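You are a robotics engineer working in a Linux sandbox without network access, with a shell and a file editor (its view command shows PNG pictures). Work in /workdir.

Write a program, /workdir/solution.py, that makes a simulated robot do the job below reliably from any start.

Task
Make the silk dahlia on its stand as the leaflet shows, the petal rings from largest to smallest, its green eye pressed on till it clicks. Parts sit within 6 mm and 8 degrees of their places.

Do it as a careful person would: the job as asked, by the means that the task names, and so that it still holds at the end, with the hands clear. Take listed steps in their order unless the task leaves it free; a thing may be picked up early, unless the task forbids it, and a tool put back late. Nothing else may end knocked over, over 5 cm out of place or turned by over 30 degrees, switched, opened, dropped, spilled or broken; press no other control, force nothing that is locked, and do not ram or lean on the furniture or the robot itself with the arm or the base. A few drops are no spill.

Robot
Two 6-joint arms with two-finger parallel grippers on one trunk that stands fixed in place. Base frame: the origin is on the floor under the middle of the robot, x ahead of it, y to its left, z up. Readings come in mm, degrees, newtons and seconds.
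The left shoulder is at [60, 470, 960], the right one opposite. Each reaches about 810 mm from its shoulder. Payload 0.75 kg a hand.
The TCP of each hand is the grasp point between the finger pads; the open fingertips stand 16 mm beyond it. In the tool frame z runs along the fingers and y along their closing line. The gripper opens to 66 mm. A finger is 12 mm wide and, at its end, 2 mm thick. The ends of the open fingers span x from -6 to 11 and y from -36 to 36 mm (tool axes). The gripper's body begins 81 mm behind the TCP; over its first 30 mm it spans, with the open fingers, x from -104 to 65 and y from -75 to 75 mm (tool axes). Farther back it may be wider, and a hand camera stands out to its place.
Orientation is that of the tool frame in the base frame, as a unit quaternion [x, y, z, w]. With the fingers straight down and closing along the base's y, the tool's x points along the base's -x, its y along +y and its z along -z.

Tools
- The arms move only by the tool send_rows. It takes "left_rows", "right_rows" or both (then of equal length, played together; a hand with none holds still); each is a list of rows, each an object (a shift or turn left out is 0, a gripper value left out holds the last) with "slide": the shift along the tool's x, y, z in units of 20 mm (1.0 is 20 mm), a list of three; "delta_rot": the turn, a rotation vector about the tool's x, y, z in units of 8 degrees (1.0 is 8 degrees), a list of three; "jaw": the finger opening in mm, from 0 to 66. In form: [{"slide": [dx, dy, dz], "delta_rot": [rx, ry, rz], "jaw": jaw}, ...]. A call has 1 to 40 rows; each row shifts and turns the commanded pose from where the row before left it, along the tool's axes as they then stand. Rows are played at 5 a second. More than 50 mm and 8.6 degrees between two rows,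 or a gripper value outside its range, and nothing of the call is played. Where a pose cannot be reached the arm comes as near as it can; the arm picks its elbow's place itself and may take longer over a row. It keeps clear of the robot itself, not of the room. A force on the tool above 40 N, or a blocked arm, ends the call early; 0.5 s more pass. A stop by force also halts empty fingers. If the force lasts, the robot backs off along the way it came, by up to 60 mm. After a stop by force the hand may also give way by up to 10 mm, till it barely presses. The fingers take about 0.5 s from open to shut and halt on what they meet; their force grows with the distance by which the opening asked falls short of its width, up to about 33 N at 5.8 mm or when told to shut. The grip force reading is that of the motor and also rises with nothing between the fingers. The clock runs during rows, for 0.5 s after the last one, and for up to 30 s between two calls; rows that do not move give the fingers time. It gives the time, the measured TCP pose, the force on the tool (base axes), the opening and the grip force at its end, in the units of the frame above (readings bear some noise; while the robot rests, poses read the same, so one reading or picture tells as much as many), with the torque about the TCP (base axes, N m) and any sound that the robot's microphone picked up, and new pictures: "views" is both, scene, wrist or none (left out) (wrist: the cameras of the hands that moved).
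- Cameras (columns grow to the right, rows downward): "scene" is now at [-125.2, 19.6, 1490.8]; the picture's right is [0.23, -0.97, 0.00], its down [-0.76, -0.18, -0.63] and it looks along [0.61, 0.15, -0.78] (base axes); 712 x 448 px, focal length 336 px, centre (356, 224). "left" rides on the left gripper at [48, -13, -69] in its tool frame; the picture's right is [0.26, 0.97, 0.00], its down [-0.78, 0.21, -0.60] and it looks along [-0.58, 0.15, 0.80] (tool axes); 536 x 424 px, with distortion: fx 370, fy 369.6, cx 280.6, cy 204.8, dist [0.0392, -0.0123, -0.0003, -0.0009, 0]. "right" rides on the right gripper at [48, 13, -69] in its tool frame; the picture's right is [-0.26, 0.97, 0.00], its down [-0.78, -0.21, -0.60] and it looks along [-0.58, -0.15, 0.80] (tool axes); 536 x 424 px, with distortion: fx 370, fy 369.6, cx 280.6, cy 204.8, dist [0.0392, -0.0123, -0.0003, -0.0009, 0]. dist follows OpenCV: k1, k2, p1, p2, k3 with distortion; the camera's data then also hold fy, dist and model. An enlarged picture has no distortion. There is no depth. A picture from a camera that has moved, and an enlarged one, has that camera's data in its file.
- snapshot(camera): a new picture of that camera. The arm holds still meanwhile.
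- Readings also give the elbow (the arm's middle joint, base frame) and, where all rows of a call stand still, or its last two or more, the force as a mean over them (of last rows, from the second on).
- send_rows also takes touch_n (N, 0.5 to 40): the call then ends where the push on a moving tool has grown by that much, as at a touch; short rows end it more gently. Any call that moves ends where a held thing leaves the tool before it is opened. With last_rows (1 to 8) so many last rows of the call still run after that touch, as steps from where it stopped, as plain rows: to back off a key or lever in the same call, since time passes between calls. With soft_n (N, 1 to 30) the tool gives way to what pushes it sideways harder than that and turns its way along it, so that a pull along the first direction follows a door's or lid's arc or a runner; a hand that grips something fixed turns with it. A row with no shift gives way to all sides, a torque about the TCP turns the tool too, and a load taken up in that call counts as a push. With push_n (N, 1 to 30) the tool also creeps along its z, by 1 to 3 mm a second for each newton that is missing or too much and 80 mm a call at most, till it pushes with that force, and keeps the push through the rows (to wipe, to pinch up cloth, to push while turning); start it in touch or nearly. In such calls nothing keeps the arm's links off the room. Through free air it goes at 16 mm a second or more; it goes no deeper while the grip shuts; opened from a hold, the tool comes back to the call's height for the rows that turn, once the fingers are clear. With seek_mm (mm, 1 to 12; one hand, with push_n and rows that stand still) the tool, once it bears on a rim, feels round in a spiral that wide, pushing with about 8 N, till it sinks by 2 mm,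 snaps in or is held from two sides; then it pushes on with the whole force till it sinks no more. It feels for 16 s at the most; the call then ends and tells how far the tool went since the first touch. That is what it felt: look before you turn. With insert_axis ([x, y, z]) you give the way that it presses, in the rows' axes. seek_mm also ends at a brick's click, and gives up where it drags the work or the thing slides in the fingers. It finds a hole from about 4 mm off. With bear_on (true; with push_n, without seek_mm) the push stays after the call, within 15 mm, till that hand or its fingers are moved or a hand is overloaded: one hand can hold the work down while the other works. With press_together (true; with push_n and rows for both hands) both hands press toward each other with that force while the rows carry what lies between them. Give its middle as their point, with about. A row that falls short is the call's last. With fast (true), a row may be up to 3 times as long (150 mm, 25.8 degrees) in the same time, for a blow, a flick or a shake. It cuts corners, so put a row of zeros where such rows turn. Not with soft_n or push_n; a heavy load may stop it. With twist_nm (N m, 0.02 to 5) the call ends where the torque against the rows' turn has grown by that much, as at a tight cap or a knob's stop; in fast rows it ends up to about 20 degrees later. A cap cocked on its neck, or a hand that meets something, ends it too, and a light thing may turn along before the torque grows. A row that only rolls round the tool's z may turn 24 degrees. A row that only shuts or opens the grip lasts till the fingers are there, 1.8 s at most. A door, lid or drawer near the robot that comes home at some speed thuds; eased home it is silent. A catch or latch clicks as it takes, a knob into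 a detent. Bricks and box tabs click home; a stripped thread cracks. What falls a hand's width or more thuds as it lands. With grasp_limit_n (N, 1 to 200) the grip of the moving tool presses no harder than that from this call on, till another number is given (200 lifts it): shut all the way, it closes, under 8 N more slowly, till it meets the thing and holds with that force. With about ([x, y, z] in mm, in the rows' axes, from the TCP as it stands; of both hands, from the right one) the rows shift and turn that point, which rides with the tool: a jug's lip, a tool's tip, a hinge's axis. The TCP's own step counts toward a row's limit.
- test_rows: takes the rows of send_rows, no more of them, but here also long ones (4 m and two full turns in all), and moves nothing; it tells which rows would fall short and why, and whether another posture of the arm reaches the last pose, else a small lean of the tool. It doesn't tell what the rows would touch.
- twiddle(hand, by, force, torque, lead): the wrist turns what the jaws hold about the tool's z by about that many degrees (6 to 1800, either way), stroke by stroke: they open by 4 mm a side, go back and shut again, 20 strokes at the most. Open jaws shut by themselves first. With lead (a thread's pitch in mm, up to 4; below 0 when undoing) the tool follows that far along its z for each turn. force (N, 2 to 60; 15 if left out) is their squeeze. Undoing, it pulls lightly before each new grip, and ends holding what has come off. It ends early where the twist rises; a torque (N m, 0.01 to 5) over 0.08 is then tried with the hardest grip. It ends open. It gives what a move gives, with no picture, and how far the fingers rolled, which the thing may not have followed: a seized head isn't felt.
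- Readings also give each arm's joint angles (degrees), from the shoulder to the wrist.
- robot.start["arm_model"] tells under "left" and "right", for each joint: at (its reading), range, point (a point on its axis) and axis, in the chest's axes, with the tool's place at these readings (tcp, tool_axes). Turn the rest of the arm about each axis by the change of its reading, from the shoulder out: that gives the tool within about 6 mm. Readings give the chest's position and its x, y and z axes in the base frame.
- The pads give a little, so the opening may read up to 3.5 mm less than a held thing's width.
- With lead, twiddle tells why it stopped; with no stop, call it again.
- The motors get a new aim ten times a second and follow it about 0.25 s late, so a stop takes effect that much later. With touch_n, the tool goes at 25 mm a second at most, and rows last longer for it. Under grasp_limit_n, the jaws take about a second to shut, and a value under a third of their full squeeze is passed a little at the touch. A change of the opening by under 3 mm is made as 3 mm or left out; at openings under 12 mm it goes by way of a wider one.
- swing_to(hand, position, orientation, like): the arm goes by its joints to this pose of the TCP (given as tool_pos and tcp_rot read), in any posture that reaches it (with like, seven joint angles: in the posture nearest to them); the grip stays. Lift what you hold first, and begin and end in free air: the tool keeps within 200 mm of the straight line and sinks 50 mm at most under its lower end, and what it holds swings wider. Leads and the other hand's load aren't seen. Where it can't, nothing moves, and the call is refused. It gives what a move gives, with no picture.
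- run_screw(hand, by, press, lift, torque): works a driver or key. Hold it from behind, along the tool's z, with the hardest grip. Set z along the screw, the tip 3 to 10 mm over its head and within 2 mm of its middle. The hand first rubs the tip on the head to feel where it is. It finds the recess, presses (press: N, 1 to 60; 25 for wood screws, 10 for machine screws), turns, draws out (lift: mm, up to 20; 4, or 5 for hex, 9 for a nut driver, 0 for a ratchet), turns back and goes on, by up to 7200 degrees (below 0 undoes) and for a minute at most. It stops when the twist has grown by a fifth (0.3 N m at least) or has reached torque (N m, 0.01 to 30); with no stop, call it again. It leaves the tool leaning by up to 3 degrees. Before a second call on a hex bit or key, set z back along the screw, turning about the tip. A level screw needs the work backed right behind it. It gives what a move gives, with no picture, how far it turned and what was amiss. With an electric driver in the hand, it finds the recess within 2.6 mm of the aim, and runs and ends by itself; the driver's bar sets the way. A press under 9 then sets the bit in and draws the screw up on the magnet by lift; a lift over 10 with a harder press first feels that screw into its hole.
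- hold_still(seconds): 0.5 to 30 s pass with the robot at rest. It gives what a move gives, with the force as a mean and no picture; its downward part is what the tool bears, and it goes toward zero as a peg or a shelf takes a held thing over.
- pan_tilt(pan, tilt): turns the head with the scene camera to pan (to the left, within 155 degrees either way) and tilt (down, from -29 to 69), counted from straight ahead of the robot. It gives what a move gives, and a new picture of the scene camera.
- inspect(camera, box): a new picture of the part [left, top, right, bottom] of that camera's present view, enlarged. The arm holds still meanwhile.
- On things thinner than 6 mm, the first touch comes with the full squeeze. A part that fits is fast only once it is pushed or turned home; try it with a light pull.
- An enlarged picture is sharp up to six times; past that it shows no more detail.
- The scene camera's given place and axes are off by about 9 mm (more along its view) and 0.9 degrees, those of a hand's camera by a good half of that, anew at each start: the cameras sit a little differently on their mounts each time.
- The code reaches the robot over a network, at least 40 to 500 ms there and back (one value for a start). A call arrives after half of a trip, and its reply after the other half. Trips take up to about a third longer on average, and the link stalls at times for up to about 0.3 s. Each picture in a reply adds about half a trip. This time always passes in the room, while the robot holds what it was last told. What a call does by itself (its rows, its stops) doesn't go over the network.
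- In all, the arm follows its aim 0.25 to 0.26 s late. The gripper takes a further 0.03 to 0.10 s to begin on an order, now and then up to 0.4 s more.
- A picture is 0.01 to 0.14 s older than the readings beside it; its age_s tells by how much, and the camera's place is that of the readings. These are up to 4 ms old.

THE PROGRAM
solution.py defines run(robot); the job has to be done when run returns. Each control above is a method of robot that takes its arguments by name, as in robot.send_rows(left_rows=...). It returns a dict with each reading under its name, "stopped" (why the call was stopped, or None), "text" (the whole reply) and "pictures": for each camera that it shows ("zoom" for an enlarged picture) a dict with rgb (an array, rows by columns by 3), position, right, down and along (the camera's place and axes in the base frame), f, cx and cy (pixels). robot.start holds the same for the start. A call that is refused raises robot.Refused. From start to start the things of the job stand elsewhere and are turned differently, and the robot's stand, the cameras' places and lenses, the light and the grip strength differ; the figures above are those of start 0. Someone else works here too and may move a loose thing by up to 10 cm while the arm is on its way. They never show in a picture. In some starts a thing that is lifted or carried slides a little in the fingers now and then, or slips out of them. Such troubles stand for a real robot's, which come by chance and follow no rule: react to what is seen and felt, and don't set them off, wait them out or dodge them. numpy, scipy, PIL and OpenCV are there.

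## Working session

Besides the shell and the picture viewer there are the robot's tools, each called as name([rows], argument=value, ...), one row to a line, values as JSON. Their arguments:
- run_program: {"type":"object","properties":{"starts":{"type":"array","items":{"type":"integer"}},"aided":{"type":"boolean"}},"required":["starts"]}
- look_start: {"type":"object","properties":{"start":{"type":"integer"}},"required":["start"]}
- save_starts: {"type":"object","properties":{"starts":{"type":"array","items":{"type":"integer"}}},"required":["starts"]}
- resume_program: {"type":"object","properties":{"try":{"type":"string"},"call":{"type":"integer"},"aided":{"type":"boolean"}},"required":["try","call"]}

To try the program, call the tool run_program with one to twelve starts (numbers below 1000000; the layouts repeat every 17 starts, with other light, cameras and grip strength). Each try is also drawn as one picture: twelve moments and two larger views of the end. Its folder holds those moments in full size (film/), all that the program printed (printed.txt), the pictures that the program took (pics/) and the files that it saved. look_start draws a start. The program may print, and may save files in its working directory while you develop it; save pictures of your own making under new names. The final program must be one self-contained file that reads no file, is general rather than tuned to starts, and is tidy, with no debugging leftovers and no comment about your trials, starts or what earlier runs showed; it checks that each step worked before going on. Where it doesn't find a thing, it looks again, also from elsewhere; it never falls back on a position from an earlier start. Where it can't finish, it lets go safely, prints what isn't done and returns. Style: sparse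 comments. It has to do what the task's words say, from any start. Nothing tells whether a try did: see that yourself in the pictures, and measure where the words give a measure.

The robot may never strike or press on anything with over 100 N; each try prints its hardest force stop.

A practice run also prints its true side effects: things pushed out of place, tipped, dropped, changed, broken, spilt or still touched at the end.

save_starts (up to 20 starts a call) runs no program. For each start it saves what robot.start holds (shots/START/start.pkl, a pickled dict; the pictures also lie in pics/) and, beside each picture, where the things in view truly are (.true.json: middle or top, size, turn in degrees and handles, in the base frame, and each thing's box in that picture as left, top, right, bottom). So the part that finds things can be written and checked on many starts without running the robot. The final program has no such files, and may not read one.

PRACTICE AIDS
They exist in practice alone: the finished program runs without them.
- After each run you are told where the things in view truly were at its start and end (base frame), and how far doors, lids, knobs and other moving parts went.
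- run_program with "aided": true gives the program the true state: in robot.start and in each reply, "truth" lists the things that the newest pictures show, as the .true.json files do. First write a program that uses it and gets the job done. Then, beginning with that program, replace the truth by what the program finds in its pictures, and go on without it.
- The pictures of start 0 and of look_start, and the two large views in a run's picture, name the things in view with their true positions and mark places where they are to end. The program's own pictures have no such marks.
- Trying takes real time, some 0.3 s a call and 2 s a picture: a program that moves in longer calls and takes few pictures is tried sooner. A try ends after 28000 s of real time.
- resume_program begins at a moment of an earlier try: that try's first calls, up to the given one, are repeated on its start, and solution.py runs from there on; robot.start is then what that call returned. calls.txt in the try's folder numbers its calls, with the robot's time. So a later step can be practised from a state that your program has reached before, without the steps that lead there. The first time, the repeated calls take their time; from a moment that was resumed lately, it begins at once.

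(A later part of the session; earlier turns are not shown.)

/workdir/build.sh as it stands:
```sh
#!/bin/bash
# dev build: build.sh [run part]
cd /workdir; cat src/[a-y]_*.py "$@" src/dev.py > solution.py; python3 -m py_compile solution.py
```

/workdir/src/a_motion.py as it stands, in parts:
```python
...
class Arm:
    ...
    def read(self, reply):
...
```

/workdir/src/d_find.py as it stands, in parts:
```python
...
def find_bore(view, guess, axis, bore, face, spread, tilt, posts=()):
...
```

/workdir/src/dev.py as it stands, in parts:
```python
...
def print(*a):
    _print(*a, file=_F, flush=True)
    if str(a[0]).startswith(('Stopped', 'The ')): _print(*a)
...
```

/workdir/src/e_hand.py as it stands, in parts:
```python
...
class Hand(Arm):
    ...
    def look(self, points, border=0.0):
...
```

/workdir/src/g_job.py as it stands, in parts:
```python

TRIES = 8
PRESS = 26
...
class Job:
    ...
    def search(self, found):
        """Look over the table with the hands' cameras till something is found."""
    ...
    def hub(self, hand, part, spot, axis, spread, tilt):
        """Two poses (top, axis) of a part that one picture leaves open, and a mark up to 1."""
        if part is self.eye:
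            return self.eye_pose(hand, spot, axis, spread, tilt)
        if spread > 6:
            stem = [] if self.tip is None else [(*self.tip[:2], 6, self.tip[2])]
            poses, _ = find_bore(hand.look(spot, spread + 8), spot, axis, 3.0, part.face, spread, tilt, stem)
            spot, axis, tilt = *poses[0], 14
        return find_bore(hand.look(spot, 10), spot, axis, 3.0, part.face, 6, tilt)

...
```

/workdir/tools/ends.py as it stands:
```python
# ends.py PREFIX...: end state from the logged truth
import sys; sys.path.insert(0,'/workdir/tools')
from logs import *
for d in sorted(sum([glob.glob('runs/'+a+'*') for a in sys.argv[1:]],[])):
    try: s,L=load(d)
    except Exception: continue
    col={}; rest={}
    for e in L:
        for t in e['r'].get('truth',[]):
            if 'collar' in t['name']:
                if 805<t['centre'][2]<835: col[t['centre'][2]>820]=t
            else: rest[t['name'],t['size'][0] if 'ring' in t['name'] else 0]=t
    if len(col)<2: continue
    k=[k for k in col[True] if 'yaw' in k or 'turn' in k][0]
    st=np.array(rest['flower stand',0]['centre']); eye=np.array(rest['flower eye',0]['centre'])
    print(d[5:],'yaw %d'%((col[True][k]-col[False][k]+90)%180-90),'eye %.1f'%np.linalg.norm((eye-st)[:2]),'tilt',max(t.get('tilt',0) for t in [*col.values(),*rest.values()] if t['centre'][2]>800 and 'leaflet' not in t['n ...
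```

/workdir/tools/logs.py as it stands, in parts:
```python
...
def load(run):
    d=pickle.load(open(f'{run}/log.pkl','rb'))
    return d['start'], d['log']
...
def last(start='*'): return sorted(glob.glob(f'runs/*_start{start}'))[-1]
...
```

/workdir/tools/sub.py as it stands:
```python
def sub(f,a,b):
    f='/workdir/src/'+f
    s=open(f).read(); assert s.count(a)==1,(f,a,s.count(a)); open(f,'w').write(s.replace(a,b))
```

View /tmp/m.png

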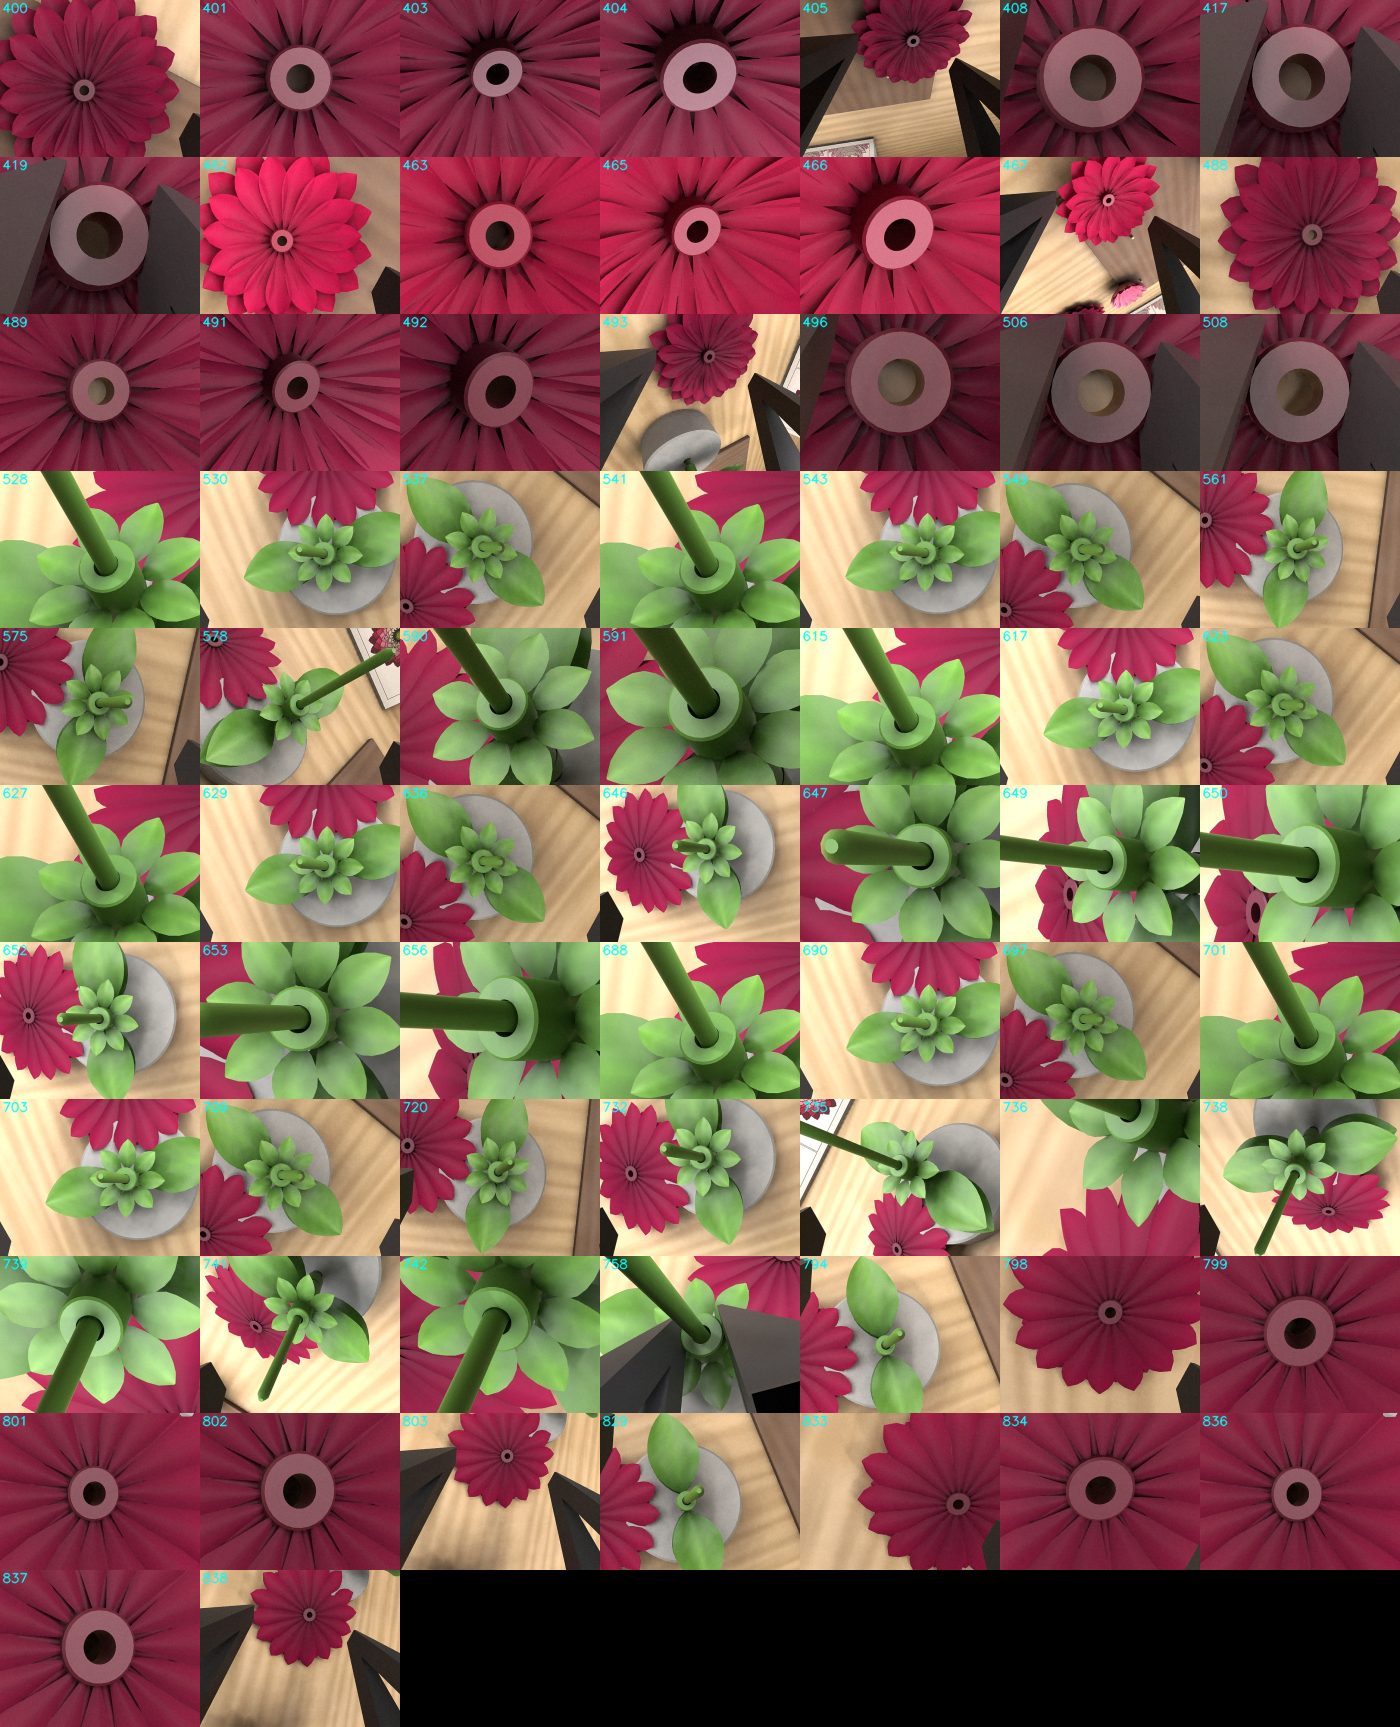

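```bash
cd /workdir
python3 - <<'E'
import sys; sys.path.insert(0,'tools')
from sub import sub
sub('g_job.py','''        if spread > 6:
            stem = [] if self.tip is None else [(*self.tip[:2], 6, self.tip[2])]
            poses, _''','''        stem = [] if self.tip is None else [(*self.tip[:2], 6, self.tip[2])]
        if spread > 6:
            poses, _''')
sub('g_job.py','return find_bore(hand.look(spot, 10), spot, axis, 3.0, part.face, 6, tilt)','return find_bore(hand.look(spot, 10), spot, axis, 3.0, part.face, 6, tilt, stem)')
sub('g_job.py','TRIES = 8','TRIES = 10')
E
./build.sh; cat tools/t.sh; grep -n "def turn_crown" -A14 src/g_job.py; df -h /workdir | tail -1; du -sh runs
```

```text
#!/bin/bash
# t.sh RUNPREFIX: only the unusual lines
for d in /workdir/runs/$1*; do echo "#### $d"; grep -E "^==|TROUBLE|MISS|STOP|HEARD|SURVEY (ste.* None|[^s].*)$|sight.*share 0.[0-5]|set down|pressed|END|in hand.*(moved ([4-9]|[1-9][0-9])|turned ([6-9]|[1-9][0-9])|mark 0\.[0-3])|NOTE" $d/notes.txt | grep -v -E "SURVEY .*\] \[|SURVEY stem None None|HEARD snap" | awk '/^==/{h=$0;next}{if(h){print h;h=""};print}' | cut -c1-${2:-130}; done
532:    def turn_crown(self, hand, top, axis):
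533-        """Take a crown that has tumbled from above, and set it down nearer to upright."""
534-        crown, point, grip = self.crown, self.crown.grip_point(hand), top - axis
535-        R = self.choose_grasp(hand, crown, grip, axis, -UP)
536-        self.go(hand, hand.ik(grip + UP * 50 - R @ point, R), jaw=crown.jaw)
537-        hand.move(grip + UP * 28 - R @ point, R, 8)
538-        hand.reach_for(grip, point, 18, -UP)
539-        note('turn crown', hand.at(point) - grip, 'lean %.0f' % lean_of(axis @ R))
540-        hand.unload()
541-        hand.grip(0, grasp_limit_n=15)
542-        hand.load, hand.held, crown.place = crown, ((top - hand.p) @ hand.R, axis @ hand.R), None
543-        if hand.width < 10:
544-            raise Trouble("the stamen crown is not in the fingers")
545-        self.back_off(hand)
546-        crown.place = self.set_down(hand)
/dev/vda        252G   16G   66G  20% /
15G	runs
```

run_program(starts=[155,156,157,158,159,160,161,162], aided=true)

```text
start 155: the program ran to its end; ended at 1228 s after 788 calls; force stops 0; side effects: none; picture: runs/064_start155/film.png
truly, at the start (base frame, mm): flower stand middle [486.0, 19.0, 760.0], turned 12.0 degrees; dahlia stem middle [557.0, -357.0, 837.0], turned -85.0 degrees; dahlia leaf collar middle [531.0, -148.0, 751.0], turned -73.0 degrees; dahlia leaf collar middle [600.0, -186.0, 757.0], turned -76.0 degrees; dahlia calyx middle [531.0, -261.0, 754.0], turned -49.0 degrees; petal ring middle [546.0, 415.0, 754.0], turned 118.0 degrees; petal ring middle [350.0, 174.0, 756.0], turned -91.0 degrees; petal ring middle [315.0, 353.0, 758.0], turned -79.0 degrees; petal ring middle [541.0, 198.0, 761.0], turned -84.0 degrees; petal ring middle [321.0, -212.0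, 762.0], turned -65.0 degrees; petal ring middle [379.0, -329.0, 760.0], turned -65.0 degrees; stamen crown middle [391.0, -391.0, 755.0], turned 117.0 degrees; flower eye middle [536.0, -320.0, 755.0], turned 82.0 degrees; dahlia trimmings board middle [464.0, -287.0, 757.0], turned -85.0 degrees; dahlia parts board middle [471.0, 299.0, 747.0], turned -91.0 degrees; dahlia leaflet middle [757.0, 7.0, 873.0], turned -92.0 degrees
truly, at the end (base frame, mm): flower stand middle [486.0, 19.0, 760.0], turned 12.0 degrees; dahlia leaf collar middle [485.0, 17.0, 829.0], turned -23.0 degrees; dahlia leaf collar middle [485.0, 17.0, 811.0], turned -26.0 degrees; petal ring middle [485.0, 17.0, 856.0], turned 121.0 degrees; petal ring middle [485.0, 16.0, 869.0], turned -86.0 degrees; petal ring middle [485.0, 16.0, 881.0], turned 21.0 degrees; petal ring middle [485.0, 16.0, 891.0], turned -70.0 degrees; petal ring middle [485.0, 16.0, 900.0], turned 136.0 degrees; petal ring middle [485.0, 15.0, 907.0], turned 155.0 degrees; stamen crown middle [485.0, 16.0, 911.0], turned -73.0 degrees; flower eye middle [485.0, 16.0, 921.0], turned -140.0 degrees; dahlia parts board middle [471.0, 299.0, 747.0], turned -91.0 degrees; dahlia trimmings board middle [464.0, -287.0, 757.0], turned -85.0 degrees

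start 156: the program ran to its end; ended at 1352 s after 748 calls; force stops 0; side effects: none; picture: runs/064_start156/film.png
truly, at the start (base frame, mm): flower stand middle [493.0, 19.0, 760.0], turned -158.0 degrees; dahlia stem middle [552.0, -358.0, 837.0], turned -90.0 degrees; dahlia leaf collar middle [331.0, -362.0, 757.0], turned -92.0 degrees; dahlia leaf collar middle [609.0, -172.0, 757.0], turned 76.0 degrees; dahlia calyx middle [495.0, -223.0, 754.0], turned -100.0 degrees; petal ring middle [528.0, 413.0, 753.0], turned 37.0 degrees; petal ring middle [399.0, 179.0, 758.0], turned 96.0 degrees; petal ring middle [328.0, 416.0, 759.0], turned 157.0 degrees; petal ring middle [550.0, 214.0, 761.0], turned -90.0 degrees; petal ring middle [317.0, -190.0, 762.0], turned -174.0 degrees; petal ring middle [626.0, -331.0, 754.0], turned -90.0 degrees; stamen crown middle [555.0, -305.0, 755.0], turned 24.0 degrees; flower eye middle [477.0, -354.0, 755.0], turned -81.0 degrees; dahlia trimmings board middle [465.0, -280.0, 757.0], turned -90.0 degrees; dahlia parts board middle [465.0, 290.0, 747.0], turned -90.0 degrees
truly, at the end (base frame, mm): flower stand middle [493.0, 19.0, 760.0], turned -158.0 degrees; dahlia leaf collar middle [491.0, 20.0, 811.0], turned 102.0 degrees; dahlia leaf collar middle [491.0, 20.0, 829.0], turned 104.0 degrees; dahlia calyx middle [491.0, 19.0, 844.0], turned 3.0 degrees; petal ring middle [491.0, 19.0, 856.0], turned -121.0 degrees; petal ring middle [490.0, 20.0, 869.0], turned -166.0 degrees; petal ring middle [490.0, 19.0, 881.0], turned -14.0 degrees; petal ring middle [489.0, 20.0, 891.0], turned -2.0 degrees; petal ring middle [489.0, 19.0, 900.0], turned -9.0 degrees; petal ring middle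 [489.0, 20.0, 907.0], turned 33.0 degrees; stamen crown middle [489.0, 20.0, 911.0], turned 128.0 degrees; flower eye middle [489.0, 20.0, 921.0], turned 42.0 degrees; dahlia trimmings board middle [465.0, -280.0, 757.0], turned -90.0 degrees; dahlia parts board middle [465.0, 290.0, 747.0], turned -90.0 degrees

start 157: the program ran to its end; ended at 1385 s after 733 calls; force stops 0; side effects: none; picture: runs/064_start157/film.png
truly, at the start (base frame, mm): flower stand middle [424.0, 57.0, 760.0], turned -79.0 degrees; dahlia stem middle [552.0, -358.0, 837.0], turned -90.0 degrees; dahlia leaf collar middle [331.0, -198.0, 757.0], turned -51.0 degrees; dahlia leaf collar middle [630.0, -363.0, 750.0], turned 121.0 degrees; dahlia calyx middle [499.0, -215.0, 754.0], turned -71.0 degrees; petal ring middle [497.0, 380.0, 754.0], turned -93.0 degrees; petal ring middle [308.0, 212.0, 758.0], turned 86.0 degrees; petal ring middle [322.0, 419.0, 760.0], turned -175.0 degrees; petal ring middle [446.0, 227.0, 761.0], turned 35.0 degrees; petal ring middle [592.0, -167.0, 762.0], turned -107.0 degrees; petal ring middle [377.0, -298.0, 760.0], turned -77.0 degrees; stamen crown middle [534.0, -398.0, 755.0], turned -158.0 degrees; flower eye middle [480.0, -369.0, 755.0], turned 17.0 degrees; dahlia trimmings board middle [465.0, -280.0, 757.0], turned -90.0 degrees; dahlia parts board middle [446.0, 306.0, 747.0], turned -93.0 degrees
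truly, at the end (base frame, mm): flower stand middle [424.0, 57.0, 760.0], turned -79.0 degrees; dahlia leaf collar middle [424.0, 58.0, 811.0], turned 120.0 degrees; dahlia leaf collar middle [425.0, 58.0, 829.0], turned 124.0 degrees; petal ring middle [425.0, 59.0, 856.0], turned 17.0 degrees; petal ring middle [425.0, 59.0, 869.0], turned -68.0 degrees; petal ring middle [425.0, 59.0, 881.0], turned 51.0 degrees; petal ring middle [425.0, 59.0, 891.0], turned 76.0 degrees; petal ring middle [425.0, 60.0, 900.0], turned -46.0 degrees; petal ring middle [425.0, 59.0, 907.0], turned 143.0 degrees; stamen crown middle [425.0, 60.0, 911.0], turned 151.0 degrees; flower eye middle [425.0, 60.0, 921.0], turned 142.0 degrees; dahlia parts board middle [446.0, 306.0, 747.0], turned -93.0 degrees

start 158: the program ran to its end; ended at 1360 s after 766 calls; force stops 0; side effects: none; picture: runs/064_start158/film.png
truly, at the start (base frame, mm): flower stand middle [405.0, -38.0, 760.0], turned -141.0 degrees; dahlia stem middle [558.0, -400.0, 837.0], turned -89.0 degrees; dahlia leaf collar middle [516.0, -283.0, 757.0], turned -89.0 degrees; dahlia leaf collar middle [583.0, -281.0, 757.0], turned -89.0 degrees; dahlia calyx middle [447.0, -244.0, 754.0], turned -89.0 degrees; petal ring middle [580.0, 367.0, 754.0], turned 178.0 degrees; petal ring middle [378.0, 138.0, 758.0], turned 118.0 degrees; petal ring middle [407.0, 365.0, 760.0], turned 174.0 degrees; petal ring middle [559.0, 180.0, 761.0], turned -61.0 degrees; petal ring middle [305.0, -257.0, 756.0], turned 18.0 degrees; petal ring middle [366.0, -424.0, 760.0], turned -12.0 degrees; stamen crown middle [465.0, -462.0, 747.0], turned -39.0 degrees; flower eye middle [514.0, -370.0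, 755.0], turned 52.0 degrees; dahlia parts board middle [448.0, 256.0, 747.0], turned -88.0 degrees; dahlia trimmings board middle [469.0, -324.0, 757.0], turned -89.0 degrees; dahlia leaflet middle [756.0, -17.0, 873.0], turned -88.0 degrees
truly, at the end (base frame, mm): flower stand middle [405.0, -38.0, 760.0], turned -141.0 degrees; dahlia leaf collar middle [404.0, -38.0, 811.0], turned 60.0 degrees; dahlia leaf collar middle [404.0, -39.0, 829.0], turned 68.0 degrees; petal ring middle [403.0, -39.0, 856.0], turned -131.0 degrees; petal ring middle [402.0, -39.0, 869.0], turned -128.0 degrees; petal ring middle [402.0, -40.0, 881.0], turned -95.0 degrees; petal ring middle [402.0, -40.0, 891.0], turned 158.0 degrees; petal ring middle [402.0, -40.0, 900.0], turned -66.0 degrees; petal ring middle [402.0, -40.0, 907.0], turned 103.0 degrees; stamen crown middle [401.0, -40.0, 911.0], turned 107.0 degrees; flower eye middle [402.0, -40.0, 921.0], turned 102.0 degrees; dahlia trimmings board middle [469.0, -324.0, 757.0], turned -89.0 degrees; dahlia parts board middle [448.0, 256.0, 747.0], turned -88.0 degrees

start 159: the program ran to its end; ended at 1290 s after 802 calls; force stops 0; side effects: none; picture: runs/064_start159/film.png
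truly, at the start (base frame, mm): flower stand middle [440.0, -38.0, 760.0], turned -58.0 degrees; dahlia stem middle [552.0, -358.0, 837.0], turned -90.0 degrees; dahlia leaf collar middle [513.0, -240.0, 757.0], turned -90.0 degrees; dahlia leaf collar middle [594.0, -199.0, 757.0], turned -117.0 degrees; dahlia calyx middle [445.0, -200.0, 754.0], turned -90.0 degrees; petal ring middle [625.0, 350.0, 748.0], turned 108.0 degrees; petal ring middle [327.0, 261.0, 758.0], turned 83.0 degrees; petal ring middle [447.0, 400.0, 760.0], turned 42.0 degrees; petal ring middle [447.0, 241.0, 761.0], turned 71.0 degrees; petal ring middle [312.0, -147.0, 755.0], turned 174.0 degrees; petal ring middle [627.0, -316.0, 754.0], turned -18.0 degrees; stamen crown middle [591.0, -390.0, 755.0], turned 95.0 degrees; flower eye middle [452.0, -376.0, 755.0], turned 25.0 degrees; dahlia trimmings board middle [465.0, -280.0, 757.0], turned -90.0 degrees; dahlia parts board middle [450.0, 330.0, 747.0], turned -94.0 degrees
truly, at the end (base frame, mm): flower stand middle [440.0, -38.0, 760.0], turned -58.0 degrees; dahlia leaf collar middle [439.0, -37.0, 811.0], turned -71.0 degrees; dahlia leaf collar middle [439.0, -36.0, 829.0], turned -73.0 degrees; dahlia calyx middle [438.0, -36.0, 844.0], turned 98.0 degrees; petal ring middle [438.0, -36.0, 856.0], turned 53.0 degrees; petal ring middle [438.0, -36.0, 869.0], turned -98.0 degrees; petal ring middle [438.0, -35.0, 881.0], turned -168.0 degrees; petal ring middle [438.0, -36.0, 891.0], turned -170.0 degrees; petal ring middle [437.0, -35.0, 900.0], turned -166.0 degrees; petal ring middle [438.0, -35.0, 907.0], turned -38.0 degrees; stamen crown middle [437.0, -35.0, 911.0], turned -26.0 degrees; flower eye middle [437.0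, -35.0, 921.0], turned 114.0 degrees; dahlia parts board middle [451.0, 330.0, 747.0], turned -94.0 degrees

start 160: the program ran to its end; ended at 1405 s after 801 calls; force stops 0; side effects: none; picture: runs/064_start160/film.png
truly, at the start (base frame, mm): flower stand middle [414.0, 54.0, 760.0], turned -13.0 degrees; dahlia stem middle [602.0, -308.0, 837.0], turned -90.0 degrees; dahlia leaf collar middle [569.0, -196.0, 757.0], turned 77.0 degrees; dahlia leaf collar middle [630.0, -190.0, 757.0], turned -90.0 degrees; dahlia calyx middle [495.0, -150.0, 754.0], turned -90.0 degrees; petal ring middle [661.0, 471.0, 754.0], turned -36.0 degrees; petal ring middle [476.0, 274.0, 758.0], turned 125.0 degrees; petal ring middle [484.0, 468.0, 760.0], turned -73.0 degrees; petal ring middle [360.0, 418.0, 754.0], turned -19.0 degrees; petal ring middle [385.0, -97.0, 755.0], turned 111.0 degrees; petal ring middle [411.0, -363.0, 753.0], turned 60.0 degrees; stamen crown middle [459.0, -254.0, 755.0], turned -123.0 degrees; flower eye middle [641.0, -313.0, 755.0], turned 131.0 degrees; dahlia trimmings board middle [515.0, -230.0, 757.0], turned -90.0 degrees
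truly, at the end (base frame, mm): flower stand middle [414.0, 54.0, 760.0], turned -13.0 degrees; dahlia leaf collar middle [415.0, 53.0, 829.0], turned 119.0 degrees; dahlia leaf collar middle [415.0, 52.0, 811.0], turned -56.0 degrees; dahlia calyx middle [415.0, 51.0, 844.0], turned -12.0 degrees; petal ring middle [415.0, 51.0, 856.0], turned 57.0 degrees; petal ring middle [415.0, 51.0, 869.0], turned -63.0 degrees; petal ring middle [415.0, 51.0, 881.0], turned 148.0 degrees; petal ring middle [416.0, 51.0, 891.0], turned -147.0 degrees; petal ring middle [415.0, 51.0, 900.0], turned 22.0 degrees; petal ring middle [416.0, 51.0, 907.0], turned -99.0 degrees; stamen crown middle [416.0, 51.0, 911.0], turned 9.0 degrees; flower eye middle [416.0, 50.0, 921.0], turned -89.0 degrees; dahlia parts board middle [531.0, 381.0, 747.0], turned -90.0 degrees

start 161: the program ran to its end; ended at 1513 s after 785 calls; force stops 0; side effects: none; picture: runs/064_start161/film.png
truly, at the start (base frame, mm): flower stand middle [469.0, -54.0, 760.0], turned -163.0 degrees; dahlia stem middle [552.0, -358.0, 837.0], turned -90.0 degrees; dahlia leaf collar middle [513.0, -240.0, 757.0], turned -90.0 degrees; dahlia leaf collar middle [613.0, -176.0, 757.0], turned 92.0 degrees; dahlia calyx middle [441.0, -162.0, 754.0], turned 95.0 degrees; petal ring middle [591.0, 420.0, 754.0], turned -49.0 degrees; petal ring middle [424.0, 172.0, 756.0], turned 95.0 degrees; petal ring middle [330.0, 310.0, 760.0], turned 22.0 degrees; petal ring middle [594.0, 183.0, 761.0], turned 129.0 degrees; petal ring middle [355.0, -181.0, 762.0], turned 101.0 degrees; petal ring middle [459.0, -412.0, 754.0], turned 140.0 degrees; stamen crown middle [621.0, -350.0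, 752.0], turned 120.0 degrees; flower eye middle [369.0, -290.0, 755.0], turned 102.0 degrees; dahlia trimmings board middle [465.0, -280.0, 757.0], turned -90.0 degrees; dahlia parts board middle [474.0, 300.0, 747.0], turned -89.0 degrees
truly, at the end (base frame, mm): flower stand middle [469.0, -54.0, 760.0], turned -163.0 degrees; dahlia leaf collar middle [468.0, -54.0, 811.0], turned 60.0 degrees; dahlia leaf collar middle [467.0, -54.0, 829.0], turned 55.0 degrees; petal ring middle [468.0, -55.0, 856.0], turned 167.0 degrees; petal ring middle [467.0, -54.0, 869.0], turned 126.0 degrees; petal ring middle [467.0, -55.0, 881.0], turned -165.0 degrees; petal ring middle [467.0, -55.0, 891.0], turned 39.0 degrees; petal ring middle [466.0, -55.0, 900.0], turned -76.0 degrees; petal ring middle [466.0, -55.0, 907.0], turned -128.0 degrees; stamen crown middle [466.0, -55.0, 911.0], turned 112.0 degrees; flower eye middle [466.0, -55.0, 921.0], turned -132.0 degrees; dahlia parts board middle [474.0, 300.0, 747.0], turned -89.0 degrees; dahlia trimmings board middle [464.0, -280.0, 757.0], turned -90.0 degrees

start 162: the program ran to its end; ended at 1193 s after 794 calls; force stops 0; side effects: none; picture: runs/064_start162/film.png
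truly, at the start (base frame, mm): flower stand middle [457.0, -10.0, 760.0], turned 129.0 degrees; dahlia stem middle [558.0, -320.0, 837.0], turned -91.0 degrees; dahlia leaf collar middle [521.0, -202.0, 757.0], turned -91.0 degrees; dahlia leaf collar middle [588.0, -203.0, 757.0], turned -91.0 degrees; dahlia calyx middle [453.0, -161.0, 754.0], turned -91.0 degrees; petal ring middle [547.0, 394.0, 754.0], turned -87.0 degrees; petal ring middle [397.0, 243.0, 758.0], turned -65.0 degrees; petal ring middle [366.0, 434.0, 760.0], turned -52.0 degrees; petal ring middle [580.0, 260.0, 761.0], turned 171.0 degrees; petal ring middle [336.0, -147.0, 762.0], turned 101.0 degrees; petal ring middle [608.0, -350.0, 760.0], turned -51.0 degrees; stamen crown middle [394.0, -346.0, 755.0], turned -153.0 degrees; flower eye middle [361.0, -231.0, 755.0], turned 22.0 degrees; dahlia trimmings board middle [472.0, -241.0, 757.0], turned -91.0 degrees; dahlia parts board middle [468.0, 335.0, 747.0], turned -87.0 degrees
truly, at the end (base frame, mm): flower stand middle [457.0, -10.0, 760.0], turned 129.0 degrees; dahlia leaf collar middle [459.0, -10.0, 811.0], turned 39.0 degrees; dahlia leaf collar middle [459.0, -11.0, 829.0], turned 42.0 degrees; dahlia calyx middle [459.0, -11.0, 844.0], turned 121.0 degrees; petal ring middle [459.0, -11.0, 856.0], turned 148.0 degrees; petal ring middle [459.0, -11.0, 869.0], turned 139.0 degrees; petal ring middle [460.0, -11.0, 881.0], turned 103.0 degrees; petal ring middle [460.0, -11.0, 891.0], turned 103.0 degrees; petal ring middle [460.0, -11.0, 900.0], turned 151.0 degrees; petal ring middle [460.0, -11.0, 907.0], turned -153.0 degrees; stamen crown middle [461.0, -11.0, 911.0], turned -18.0 degrees; flower eye middle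 [460.0, -11.0, 921.0], turned 151.0 degrees; dahlia parts board middle [468.0, 335.0, 747.0], turned -87.0 degrees
```

```bash
cd /workdir; tools/t.sh 064 150; python3 tools/ends.py 064
```

```text
#### /workdir/runs/064_start155
== set_stem []
  [178] MISS
== put_on ['eye']
  [774] pressed [  0.2    0.13 -11.34] [ 2.   0.  13.5]
END calls 788 cpu 58
#### /workdir/runs/064_start156
== set_stem []
  [147]    sight stand's hole [501.23  14.18 772.55] share 0.59
== put_on ['48 mm ring']
  [622] in hand [-0.18  0.5  26.01] moved 7.0 turned 5.1 lean 63.9 side -1.5 seen 64.0 -1.5 mark 1.00 45.4
== put_on ['eye']
  [734] pressed [ -0.41  -0.95 -10.8 ] [ 0.5 -0.1 13.7]
END calls 748 cpu 56
#### /workdir/runs/064_start157
== put_on ['eye']
  [719] pressed [ -0.06   0.   -10.71] [ 2.2  1.8 10.7]
END calls 733 cpu 56
#### /workdir/runs/064_start158
== set_stem []
  [174] MISS
== put_on ['eye']
  [752] pressed [ -0.19   0.15 -10.68] [0.3 2.3 8.8]
END calls 766 cpu 57
#### /workdir/runs/064_start159
== calibrate ['right']
  [76] TROUBLE the calyx did not serve to calibrate the right arm
== put_on ['eye']
  [788] pressed [  0.02  -0.16 -12.18] [1.5 2.4 8.1]
END calls 802 cpu 67
#### /workdir/runs/064_start160
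== put_on ['48 mm ring']
  [613] in hand [-0.13  0.05 24.83] moved 4.4 turned 4.6 lean 43.6 side -1.0 seen 44.5 -0.8 mark 0.99 45.2
== put_on ['eye']
  [706] TROUBLE a place is out of the right hand's reach
  [711] set down eye [ 525.5  -449.5   748.25] tilt 10
  [737] NOTE stand moved [-28.21  -6.13   0.  ] [ 0.06 -0.22  0.  ]
  [787] pressed [ -1.05   0.16 -11.23] [ 1.1 -0.4 10.7]
END calls 801 cpu 66
#### /workdir/runs/064_start161
== put_on ['82 mm ring']
  [513] TROUBLE the grip on the 82 mm ring is poor
== put_on ['eye']
  [771] pressed [ -0.46  -1.83 -10.41] [ 0.4  1.4 12. ]
END calls 785 cpu 59
#### /workdir/runs/064_start162
== put_on ['48 mm ring']
  [624] TROUBLE the 48 mm ring is not where it was seen
== put_on ['eye']
  [780] pressed [ -0.63   0.35 -10.91] [-1.2 -2.9 10.7]
END calls 794 cpu 62
064_start155 yaw 3 eye 3.2 tilt 1 | 064_start156 yaw 2 eye 4.1 tilt 1 | 064_start157 yaw 4 eye 3.2 tilt 2 | 064_start158 yaw 8 eye 3.6 tilt 1 | 064_start159 yaw -2 eye 4.2 tilt 4 | 064_start160 yaw -5 eye 4.5 tilt 3 | 064_start161 yaw -5 eye 3.2 tilt 3 | 064_start162 yaw 3 eye 3.2 tilt 1 | 
```

```bash
cd /workdir && cat > /tmp/yaw.py <<'E'
import sys,re; sys.path.insert(0,'/workdir/tools')
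from logs import *
for d in sorted(glob.glob('runs/064*')+glob.glob('runs/061*')):
    s,L=load(d); txt=open(d+'/notes.txt').read()
    m=re.search(r"== put_on \['second leaf collar'\](.*?)==",txt,re.S).group(1)
    ask=re.findall(r"\[(\d+)\] askew ([\d.]+)",m)[-1]; down=int(re.findall(r"\[(\d+)\] down",m)[-1])
    def yaws(a,b):
        out={}
        for e in L[a:b]:
            for t in e['r'].get('truth',[]):
                if 'collar' in t['name'] and t['centre'][2]>800:
                    k=[k for k in t if 'yaw' in k or 'turn' in k][0]; out['lo' if t['centre'][2]<820 else 'hi']=round(t[k]%180)
        return out
    a=int(ask[0])
    print(d[5:],'planned %.1f'%float(ask[1]),'over',yaws(a,a+3),'low',yaws(a+3,down-1),'down',yaws(down-1,down),'after',yaws(down+1,down+10),'end',yaws(down,len(L)))
E
python3 /tmp/yaw.py
```

```text
Traceback (most recent call last):
  File "/tmp/yaw.py", line 6, in <module>
    ask=re.findall(r"\[(\d+)\] askew ([\d.]+)",m)[-1]; down=int(re.findall(r"\[(\d+)\] down",m)[-1])
        ~~~~~~~~~~~~~~~~~~~~~~~~~~~~~~~~~~~~~~~~~^^^^
IndexError: list index out of range
```

```bash
cd /workdir && grep -A14 "second leaf" runs/064_start158/notes.txt | cut -c1-150; grep -c askew runs/064*/notes.txt runs/061*/notes.txt
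```

```text
== put_on ['second leaf collar']
  [276]    view [-2.67  4.38 -3.39] tilt 2 14 mark 1.00
  [279]    view [-2.55  4.4  -3.83] tilt 1 56 mark 1.00
  [291] at [-1.13 -0.2   1.25] up -1.7 [-2.8 -2.3  2.2] tilt 0 lean 38
  [293] in hand [7.01 0.34 9.54] moved 0.6 turned 0.1 lean 38.0 side 0.0 seen 38.2 1.1 mark 0.96 12.1
  [293]    covered 8.4 reached 12.1
  [295] in hand [6.93 0.31 9.72] moved 0.2 turned 0.0 lean 38.0 side 0.0 seen 37.9 0.9 mark 1.00 12.1
  [295] askew 178.83963897913483
  [298] in hand [6.86 0.31 9.69] moved 0.1 turned 0.5 lean 37.5 side 0.0 seen 37.3 1.1 mark 0.79 12.1
  [304] in hand [6.82 0.3  9.77] moved 0.1 turned 0.5 lean 37.0 side 0.0 seen 37.2 1.2 mark 0.81 12.1
  [318] down [ -0.88  -0.61 -45.83] [1.2 1.4 0.4] share 0.82
  [322] top second leaf collar dz 0.4 miss 0.1 share 0.76
== put_on ['calyx']
  [328]    view [ 0.5   2.13 -1.02] tilt 1 13 mark 0.96
  [331]    view [ 0.12  2.41 -0.69] tilt 1 68 mark 0.97
  [340] at [ 0.13 -0.24  0.47] up -0.3 [-3.6 -1.3  1.9] tilt 0 lean 38
  [342] in hand [ 4.01  0.25 10.47] moved 0.5 turned 0.5 lean 37.4 side 0.0 seen 37.1 0.2 mark 0.95 12.7
  [342]    covered 7.5 reached 9.5
  [344] in hand [ 3.99  0.24 10.53] moved 0.1 turned 0.0 lean 37.4 side 0.0 seen 37.1 0.4 mark 0.90 12.7
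  [347] in hand [ 3.97  0.26 10.4 ] moved 0.1 turned 0.5 lean 36.9 side 0.0 seen 36.8 0.3 mark 0.85 12.7
  [353] in hand [ 3.97  0.27 10.39] moved 0.0 turned 0.0 lean 36.9 side 0.0 seen 37.4 0.3 mark 0.80 12.7
  [366] down [  0.06   0.19 -45.55] [-0.4  1.4  1.3] share 0.87
  [370] top calyx dz 1.7 miss 0.4 share 0.80
== put_on ['124 mm ring']
  [377]    view [-1.53 -3.65 -1.94] tilt 1 19 mark 0.96
  [380]    view [-1.67 -3.67 -2.19] tilt 0 65 mark 1.00
runs/064_start155/notes.txt:1
runs/064_start156/notes.txt:1
runs/064_start157/notes.txt:1
runs/064_start158/notes.txt:1
runs/064_start159/notes.txt:1
runs/064_start160/notes.txt:1
runs/064_start161/notes.txt:1
runs/064_start162/notes.txt:1
runs/061_start131/notes.txt:0
runs/061_start132/notes.txt:0
runs/061_start133/notes.txt:0
runs/061_start134/notes.txt:0
runs/061_start135/notes.txt:0
runs/061_start136/notes.txt:0
runs/061_start137/notes.txt:0
runs/061_start138/notes.txt:0
```

```bash
cd /workdir && sed -i "s/+glob.glob('runs\/061\*')//" /tmp/yaw.py && python3 /tmp/yaw.py
```

```text
064_start155 planned 1.0 over {'hi': 160, 'lo': 159} low {'hi': 160, 'lo': 157} down {'hi': 160, 'lo': 157} after {'hi': 160, 'lo': 157} end {'hi': 157, 'lo': 154}
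064_start156 planned 2.0 over {'lo': 102, 'hi': 106} low {'lo': 102, 'hi': 105} down {'lo': 102, 'hi': 105} after {'lo': 102, 'hi': 105} end {'lo': 102, 'hi': 104}
064_start157 planned 2.1 over {'lo': 129, 'hi': 130} low {'lo': 126, 'hi': 131} down {'lo': 127, 'hi': 131} after {'lo': 127, 'hi': 131} end {'lo': 120, 'hi': 124}
064_start158 planned 178.8 over {'lo': 67, 'hi': 67} low {'lo': 61, 'hi': 67} down {'lo': 62, 'hi': 67} after {'lo': 61, 'hi': 69} end {'lo': 60, 'hi': 68}
064_start159 planned 1.3 over {'lo': 109, 'hi': 107} low {'lo': 109, 'hi': 106} down {'lo': 109, 'hi': 106} after {'lo': 109, 'hi': 106} end {'lo': 109, 'hi': 107}
064_start160 planned 2.4 over {'hi': 112, 'lo': 115} low {'hi': 113, 'lo': 117} down {'hi': 113, 'lo': 118} after {'hi': 113, 'lo': 118} end {'hi': 119, 'lo': 124}
064_start161 planned 1.3 over {'lo': 63, 'hi': 59} low {'lo': 63, 'hi': 58} down {'lo': 63, 'hi': 58} after {'lo': 63, 'hi': 58} end {'lo': 60, 'hi': 55}
064_start162 planned 178.2 over {'lo': 33, 'hi': 40} low {'lo': 36, 'hi': 39} down {'lo': 36, 'hi': 39} after {'lo': 36, 'hi': 39} end {'lo': 39, 'hi': 42}
```

```bash
cd /workdir && for b in 044 045 046 047 048 049 050 051 052 053 054 055 056 057 058 059 060 061 064; do n=$(ls -d runs/${b}_* 2>/dev/null | wc -l); d=$(grep -l "NOTE DROP" runs/${b}_*/notes.txt 2>/dev/null | wc -l); echo "== $b n=$n forced=$d"; [ $d = 0 ] && grep -H -E "STOP|not in the fingers|sits badly" runs/${b}_*/notes.txt | sed 's/runs\///; s/\/notes.txt//' | cut -c1-130 | head -8; done 2>/dev/null
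```

```text
== 044 n=6 forced=0
044_start78:  [453] STOP stopped in row 12 (left hand): the held thing left the tool; the commanded pose is now the measured one
044_start86:  [763] STOP stopped in row 4 (right hand): the held thing left the tool; the commanded pose is now the measured one
== 045 n=5 forced=0
045_start70:  [261] TROUBLE the second leaf collar sits badly in the fingers
045_start70:  [467] STOP stopped in row 2 (left hand): the held thing left the tool; the commanded pose is now the measured one
== 046 n=12 forced=0
046_start91:  [686] STOP stopped in row 27 (right hand): the held thing left the tool; the commanded pose is now the measured one
== 047 n=5 forced=0
047_start85:  [167] TROUBLE the stem is not in the fingers
047_start85:  [226] TROUBLE the stem is not in the fingers
047_start87:  [176] TROUBLE the stem is not in the fingers
047_start89:  [188] TROUBLE the stem is not in the fingers
047_start92:  [139] TROUBLE the stem is not in the fingers
047_start95:  [142] TROUBLE the stem is not in the fingers
047_start95:  [435] STOP stopped in row 24 (right hand): the held thing left the tool; the commanded pose is now the measured one
== 048 n=6 forced=0
048_start85:  [167] TROUBLE the stem is not in the fingers
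048_start87:  [142] TROUBLE the stem is not in the fingers
048_start89:  [137] TROUBLE the stem is not in the fingers
048_start89:  [189] TROUBLE the stem is not in the fingers
048_start92:  [138] TROUBLE the stem is not in the fingers
048_start95:  [173] TROUBLE the stem is not in the fingers
048_start95:  [265] TROUBLE the stem is not in the fingers
048_start96:  [136] TROUBLE the stem is not in the fingers
== 049 n=8 forced=0
049_start105:  [653] TROUBLE the stamen crown is not in the fingers
049_start107:  [141] STOP stopped in row 33 (left hand): the force on the tool passed its limit at 40 N (the readings are from aft
== 050 n=8 forced=0
050_start111:  [688] STOP stopped in row 31 (right hand): the held thing left the tool; the commanded pose is now the measured one
050_start116:  [549] STOP stopped in row 3 (left hand): the held thing left the tool; the commanded pose is now the measured one
050_start116:  [552] STOP stopped in row 23 (left hand): the force on the tool passed its limit at 45 N (the readings are from aft
050_start116:  [555] STOP stopped in row 5 (left hand): the force on the tool passed its limit at 54 N (the readings are from afte
050_start116:  [558] STOP stopped in row 5 (left hand): the force on the tool passed its limit at 47 N (the readings are from afte
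050_start116:  [561] STOP stopped in row 5 (left hand): the force on the tool passed its limit at 52 N (the readings are from afte
050_start116:  [564] STOP stopped in row 6 (left hand): the force on the tool passed its limit at 55 N (the readings are from afte
050_start116:  [567] STOP stopped in row 6 (left hand): the force on the tool passed its limit at 46 N (the readings are from afte
== 051 n=8 forced=0
051_start110:  [459] STOP stopped in row 9 (left hand): the held thing left the tool; the commanded pose is now the measured one
051_start118:  [430] STOP stopped in row 34 (left hand): the held thing left the tool; the commanded pose is now the measured one
051_start120:  [244] STOP stopped in row 18 (right hand): the arm was blocked; the commanded pose is now the measured one
== 052 n=2 forced=0
== 053 n=1 forced=0
== 054 n=1 forced=0
== 055 n=1 forced=0
== 056 n=1 forced=0
== 057 n=1 forced=0
== 058 n=1 forced=0
== 059 n=1 forced=0
== 060 n=8 forced=0
060_start126:  [700] TROUBLE the eye is not in the fingers
060_start128:  [838] TROUBLE the stamen crown is not in the fingers
060_start128:  [940] STOP stopped in row 5 (right hand): the held thing left the tool; the commanded pose is now the measured one
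== 061 n=8 forced=0
== 064 n=8 forced=0
```

```bash
cd /workdir && cat > /tmp/drops.py <<'E'
import sys,re,os; sys.path.insert(0,'/workdir/tools')
from logs import *
for d in sorted(glob.glob('runs/0[3-6]*')):
    if not os.path.exists(d+'/notes.txt') or not os.path.exists(d+'/log.pkl'): continue
    txt=open(d+'/notes.txt').read()
    ms=list(re.finditer(r"\[(\d+)\] (STOP stopped in row \d+ \((\w+) hand\): the held thing left|NOTE DROP)",txt))
    if not ms: continue
    s,L=load(d)
    for m in ms:
        n=int(m.group(1)); step=re.findall(r"== (.*)",txt[:m.start()])[-1]
        e=L[n-1]; hand=m.group(3) or ('left' if 'left_rows' in e['args'] else 'right')
        key={'collar':'collar','calyx':'calyx','crown':'crown','eye':'eye','ring':'ring','stem':'dahlia stem'}
        k=[v for a,v in key.items() if a in step]; k=k[0] if k else '?'
        sz=re.search(r"(\d+) mm",step); last=None
        for x in L[n+2:n+45]:
            for t in x['r'].get('truth',[]):
                if k in t['name'] and (not sz or abs(t['size'][0]-int(sz.group(1)))<5) and (k!='collar' or t['centre'][2]<800) and last is None: last=t
        print(d[5:],'N' if m.group(3) else 'F',n,step[7:30],np.round(e['r'][hand+'_tool_pos']).astype(int), last and (last['centre'],last.get('tilt',0)))
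E
python3 /tmp/drops.py
```

```text
042_start34 N 396 ['124 mm ring'] [631 338 997] ([657.0, 354.0, 756.0], 8)
043_start62 N 385 ['124 mm ring'] [598 430 877] ([599.0, 446.0, 753.0], 15)
043_start62 N 468 ['110 mm ring'] [402 303 895] ([384.0, 309.0, 758.0], 0)
044_start78 N 453 ['96 mm ring'] [420 457 937] ([397.0, 473.0, 760.0], 0)
044_start86 N 763 ['eye'] [413 -39 949] ([394.0, -19.0, 926.0], 7)
045_start70 N 467 ['110 mm ring'] [488  26 935] ([486.0, 22.0, 870.0], 1)
046_start91 N 686 ['stamen crown'] [ 497 -130  960] ([612.0, -66.0, 754.0], 90)
047_start95 N 435 k ['stamen crown'] [ 534 -513  811] ([512.0, -413.0, 747.0], 0)
050_start111 N 688 ['stamen crown'] [443 -14 984] ([495.0, -104.0, 754.0], 90)
050_start116 N 549 ['82 mm ring'] [401  71 920] ([508.0, 594.0, 884.0], 4)
051_start110 N 459 ['96 mm ring'] [ 460  -56 1000] ([478.0, -30.0, 898.0], 47)
051_start118 N 430 ['124 mm ring'] [549 269 936] ([554.0, 270.0, 760.0], 15)
060_start128 N 940 ['stamen crown'] [451 -11 973] ([444.0, -2.0, 913.0], 63)
062_start139 F 552 ['82 mm ring'] [531 133 956] ([539.0, 119.0, 753.0], 0)
062_start139 F 673 ['62 mm ring'] [ 481    3 1026] ([491.0, 16.0, 900.0], 1)
062_start140 F 494 ['110 mm ring'] [ 315  211 1003] ([307.0, 213.0, 758.0], 0)
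062_start140 F 873 ['eye'] [ 467 -100  964] ([395.0, -89.0, 748.0], 86)
062_start141 F 305 ['calyx'] [ 459 -249  832] ([446.0, -244.0, 754.0], 0)
062_start141 F 544 ['96 mm ring'] [463 169 955] ([463.0, 172.0, 760.0], 0)
062_start142 F 554 ['82 mm ring'] [458 165 985] ([458.0, 168.0, 753.0], 0)
062_start142 F 731 ['48 mm ring'] [ 630 -310  917] ([628.0, -311.0, 752.0], 6)
062_start143 F 569 ['82 mm ring'] [413 366 945] ([407.0, 364.0, 761.0], 0)
062_start144 F 138 m [] [ 512 -181  950] ([489.0, -131.0, 749.0], 86)
062_start145 F 264 ['second leaf collar'] [439  -3 985] ([286.0, -97.0, 749.0], 180)
062_start145 F 385 ['calyx'] [449 -13 994] ([434.0, -78.0, 747.0], 5)
062_start146 F 500 ['96 mm ring'] [399 475 936] ([393.0, 474.0, 760.0], 0)
062_start146 F 758 ['stamen crown'] [ 466 -292  918] ([462.0, -307.0, 755.0], 0)
```

```bash
cd /workdir && grep -A40 "second leaf collar'" runs/062_start145/notes.txt | cut -c1-150 | head -60; python3 tools/ends.py 062_start145
```

```text
== put_on ['second leaf collar']
  [245]    view [-1.63 -3.13  0.53] tilt 0 17 mark 1.00
  [248]    view [-1.82 -3.06 -0.12] tilt 0 74 mark 1.00
  [259] at [-0.28 -0.19  0.45] up -0.5 [-1.5 -1.6  1. ] tilt 0 lean 38
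  [261] in hand [ 7.06 -0.18  9.24] moved 1.0 turned 0.1 lean 37.8 side 0.0 seen 38.1 0.1 mark 0.95 11.8
  [261]    covered 8.1 reached 12.2
  [263] in hand [ 7.02 -0.2   9.33] moved 0.1 turned 0.0 lean 37.8 side 0.0 seen 38.1 0.3 mark 0.96 11.8
  [263] askew 1.858688553450461
  [264] NOTE DROP second leaf collar [441.16  -8.51 985.39]
  [265] HEARD thud
  [266] TROUBLE test drop
  [281] SURVEY 48 mm ring [325.28 206.66 757.  ] [ 605.68 -352.19  757.  ]
  [283] top second leaf collar dz -18.1 miss 0.0 share 0.51
  [288] top second leaf collar dz -18.3 miss 0.3 share 0.51
  [293] top second leaf collar dz -18.1 miss 0.1 share 0.53
  [298] top second leaf collar dz -18.0 miss 0.3 share 0.57
  [306]    view [ 1.21  1.   -4.07] tilt 1 17 mark 1.00
  [309]    view [ 0.41  1.5  -4.43] tilt 1 67 mark 1.00
  [323] at [-2.05  0.18  3.18] up -3.8 [-0.8 -1.2 -0.2] tilt 0 lean 32
  [325] in hand [ 6.72 -0.02  6.66] moved 1.0 turned 0.1 lean 32.4 side 0.0 seen 32.4 0.1 mark 1.00 12.2
  [325]    covered 10.7 reached 13.9
  [327] in hand [ 6.8  -0.03  6.51] moved 0.2 turned 0.7 lean 32.9 side -0.5 seen 32.8 -2.2 mark 0.98 12.2
  [327] askew 178.91017387990686
  [330] in hand [6.89 0.01 6.1 ] moved 0.4 turned 1.0 lean 33.9 side -0.5 seen 34.5 -2.8 mark 0.72 12.2
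  [336] in hand [ 6.62 -0.05  6.63] moved 0.6 turned 1.1 lean 32.9 side 0.0 seen 30.8 -0.1 mark 0.59 12.2
  [354] down [  1.59   0.1  -43.96] [-0.2 -0.1  1.8] share 0.88
  [358] top second leaf collar dz 0.1 miss 0.1 share 0.54
== put_on ['calyx']
  [364]    view [-0.96  0.61  2.49] tilt 0 18 mark 1.00
  [367]    view [-1.19  0.14  1.77] tilt 1 65 mark 0.99
  [379] at [-0.22 -1.14  0.89] up -0.9 [-3.6 -0.6  2.6] tilt 0 lean 35
  [381] in hand [ 2.69 -0.24  8.82] moved 0.9 turned 0.5 lean 35.2 side 0.0 seen 35.0 0.5 mark 0.94 12.9
  [381]    covered 8.5 reached 9.9
  [383] in hand [ 2.69 -0.24  8.83] moved 0.0 turned 0.0 lean 35.2 side 0.0 seen 35.1 0.5 mark 0.90 12.9
  [385] NOTE DROP calyx [451.6  -19.12 993.16]
  [386] HEARD thud
  [387] TROUBLE test drop
  [404] top calyx dz -15.3 miss 0.8 share 0.62
  [409] top calyx dz -8.1 miss 0.4 share 0.58
  [414] top calyx dz -15.1 miss 0.7 share 0.57
  [419] top calyx dz -8.0 miss 0.3 share 0.67
062_start145 yaw 0 eye 3.2 tilt 179 | 
```

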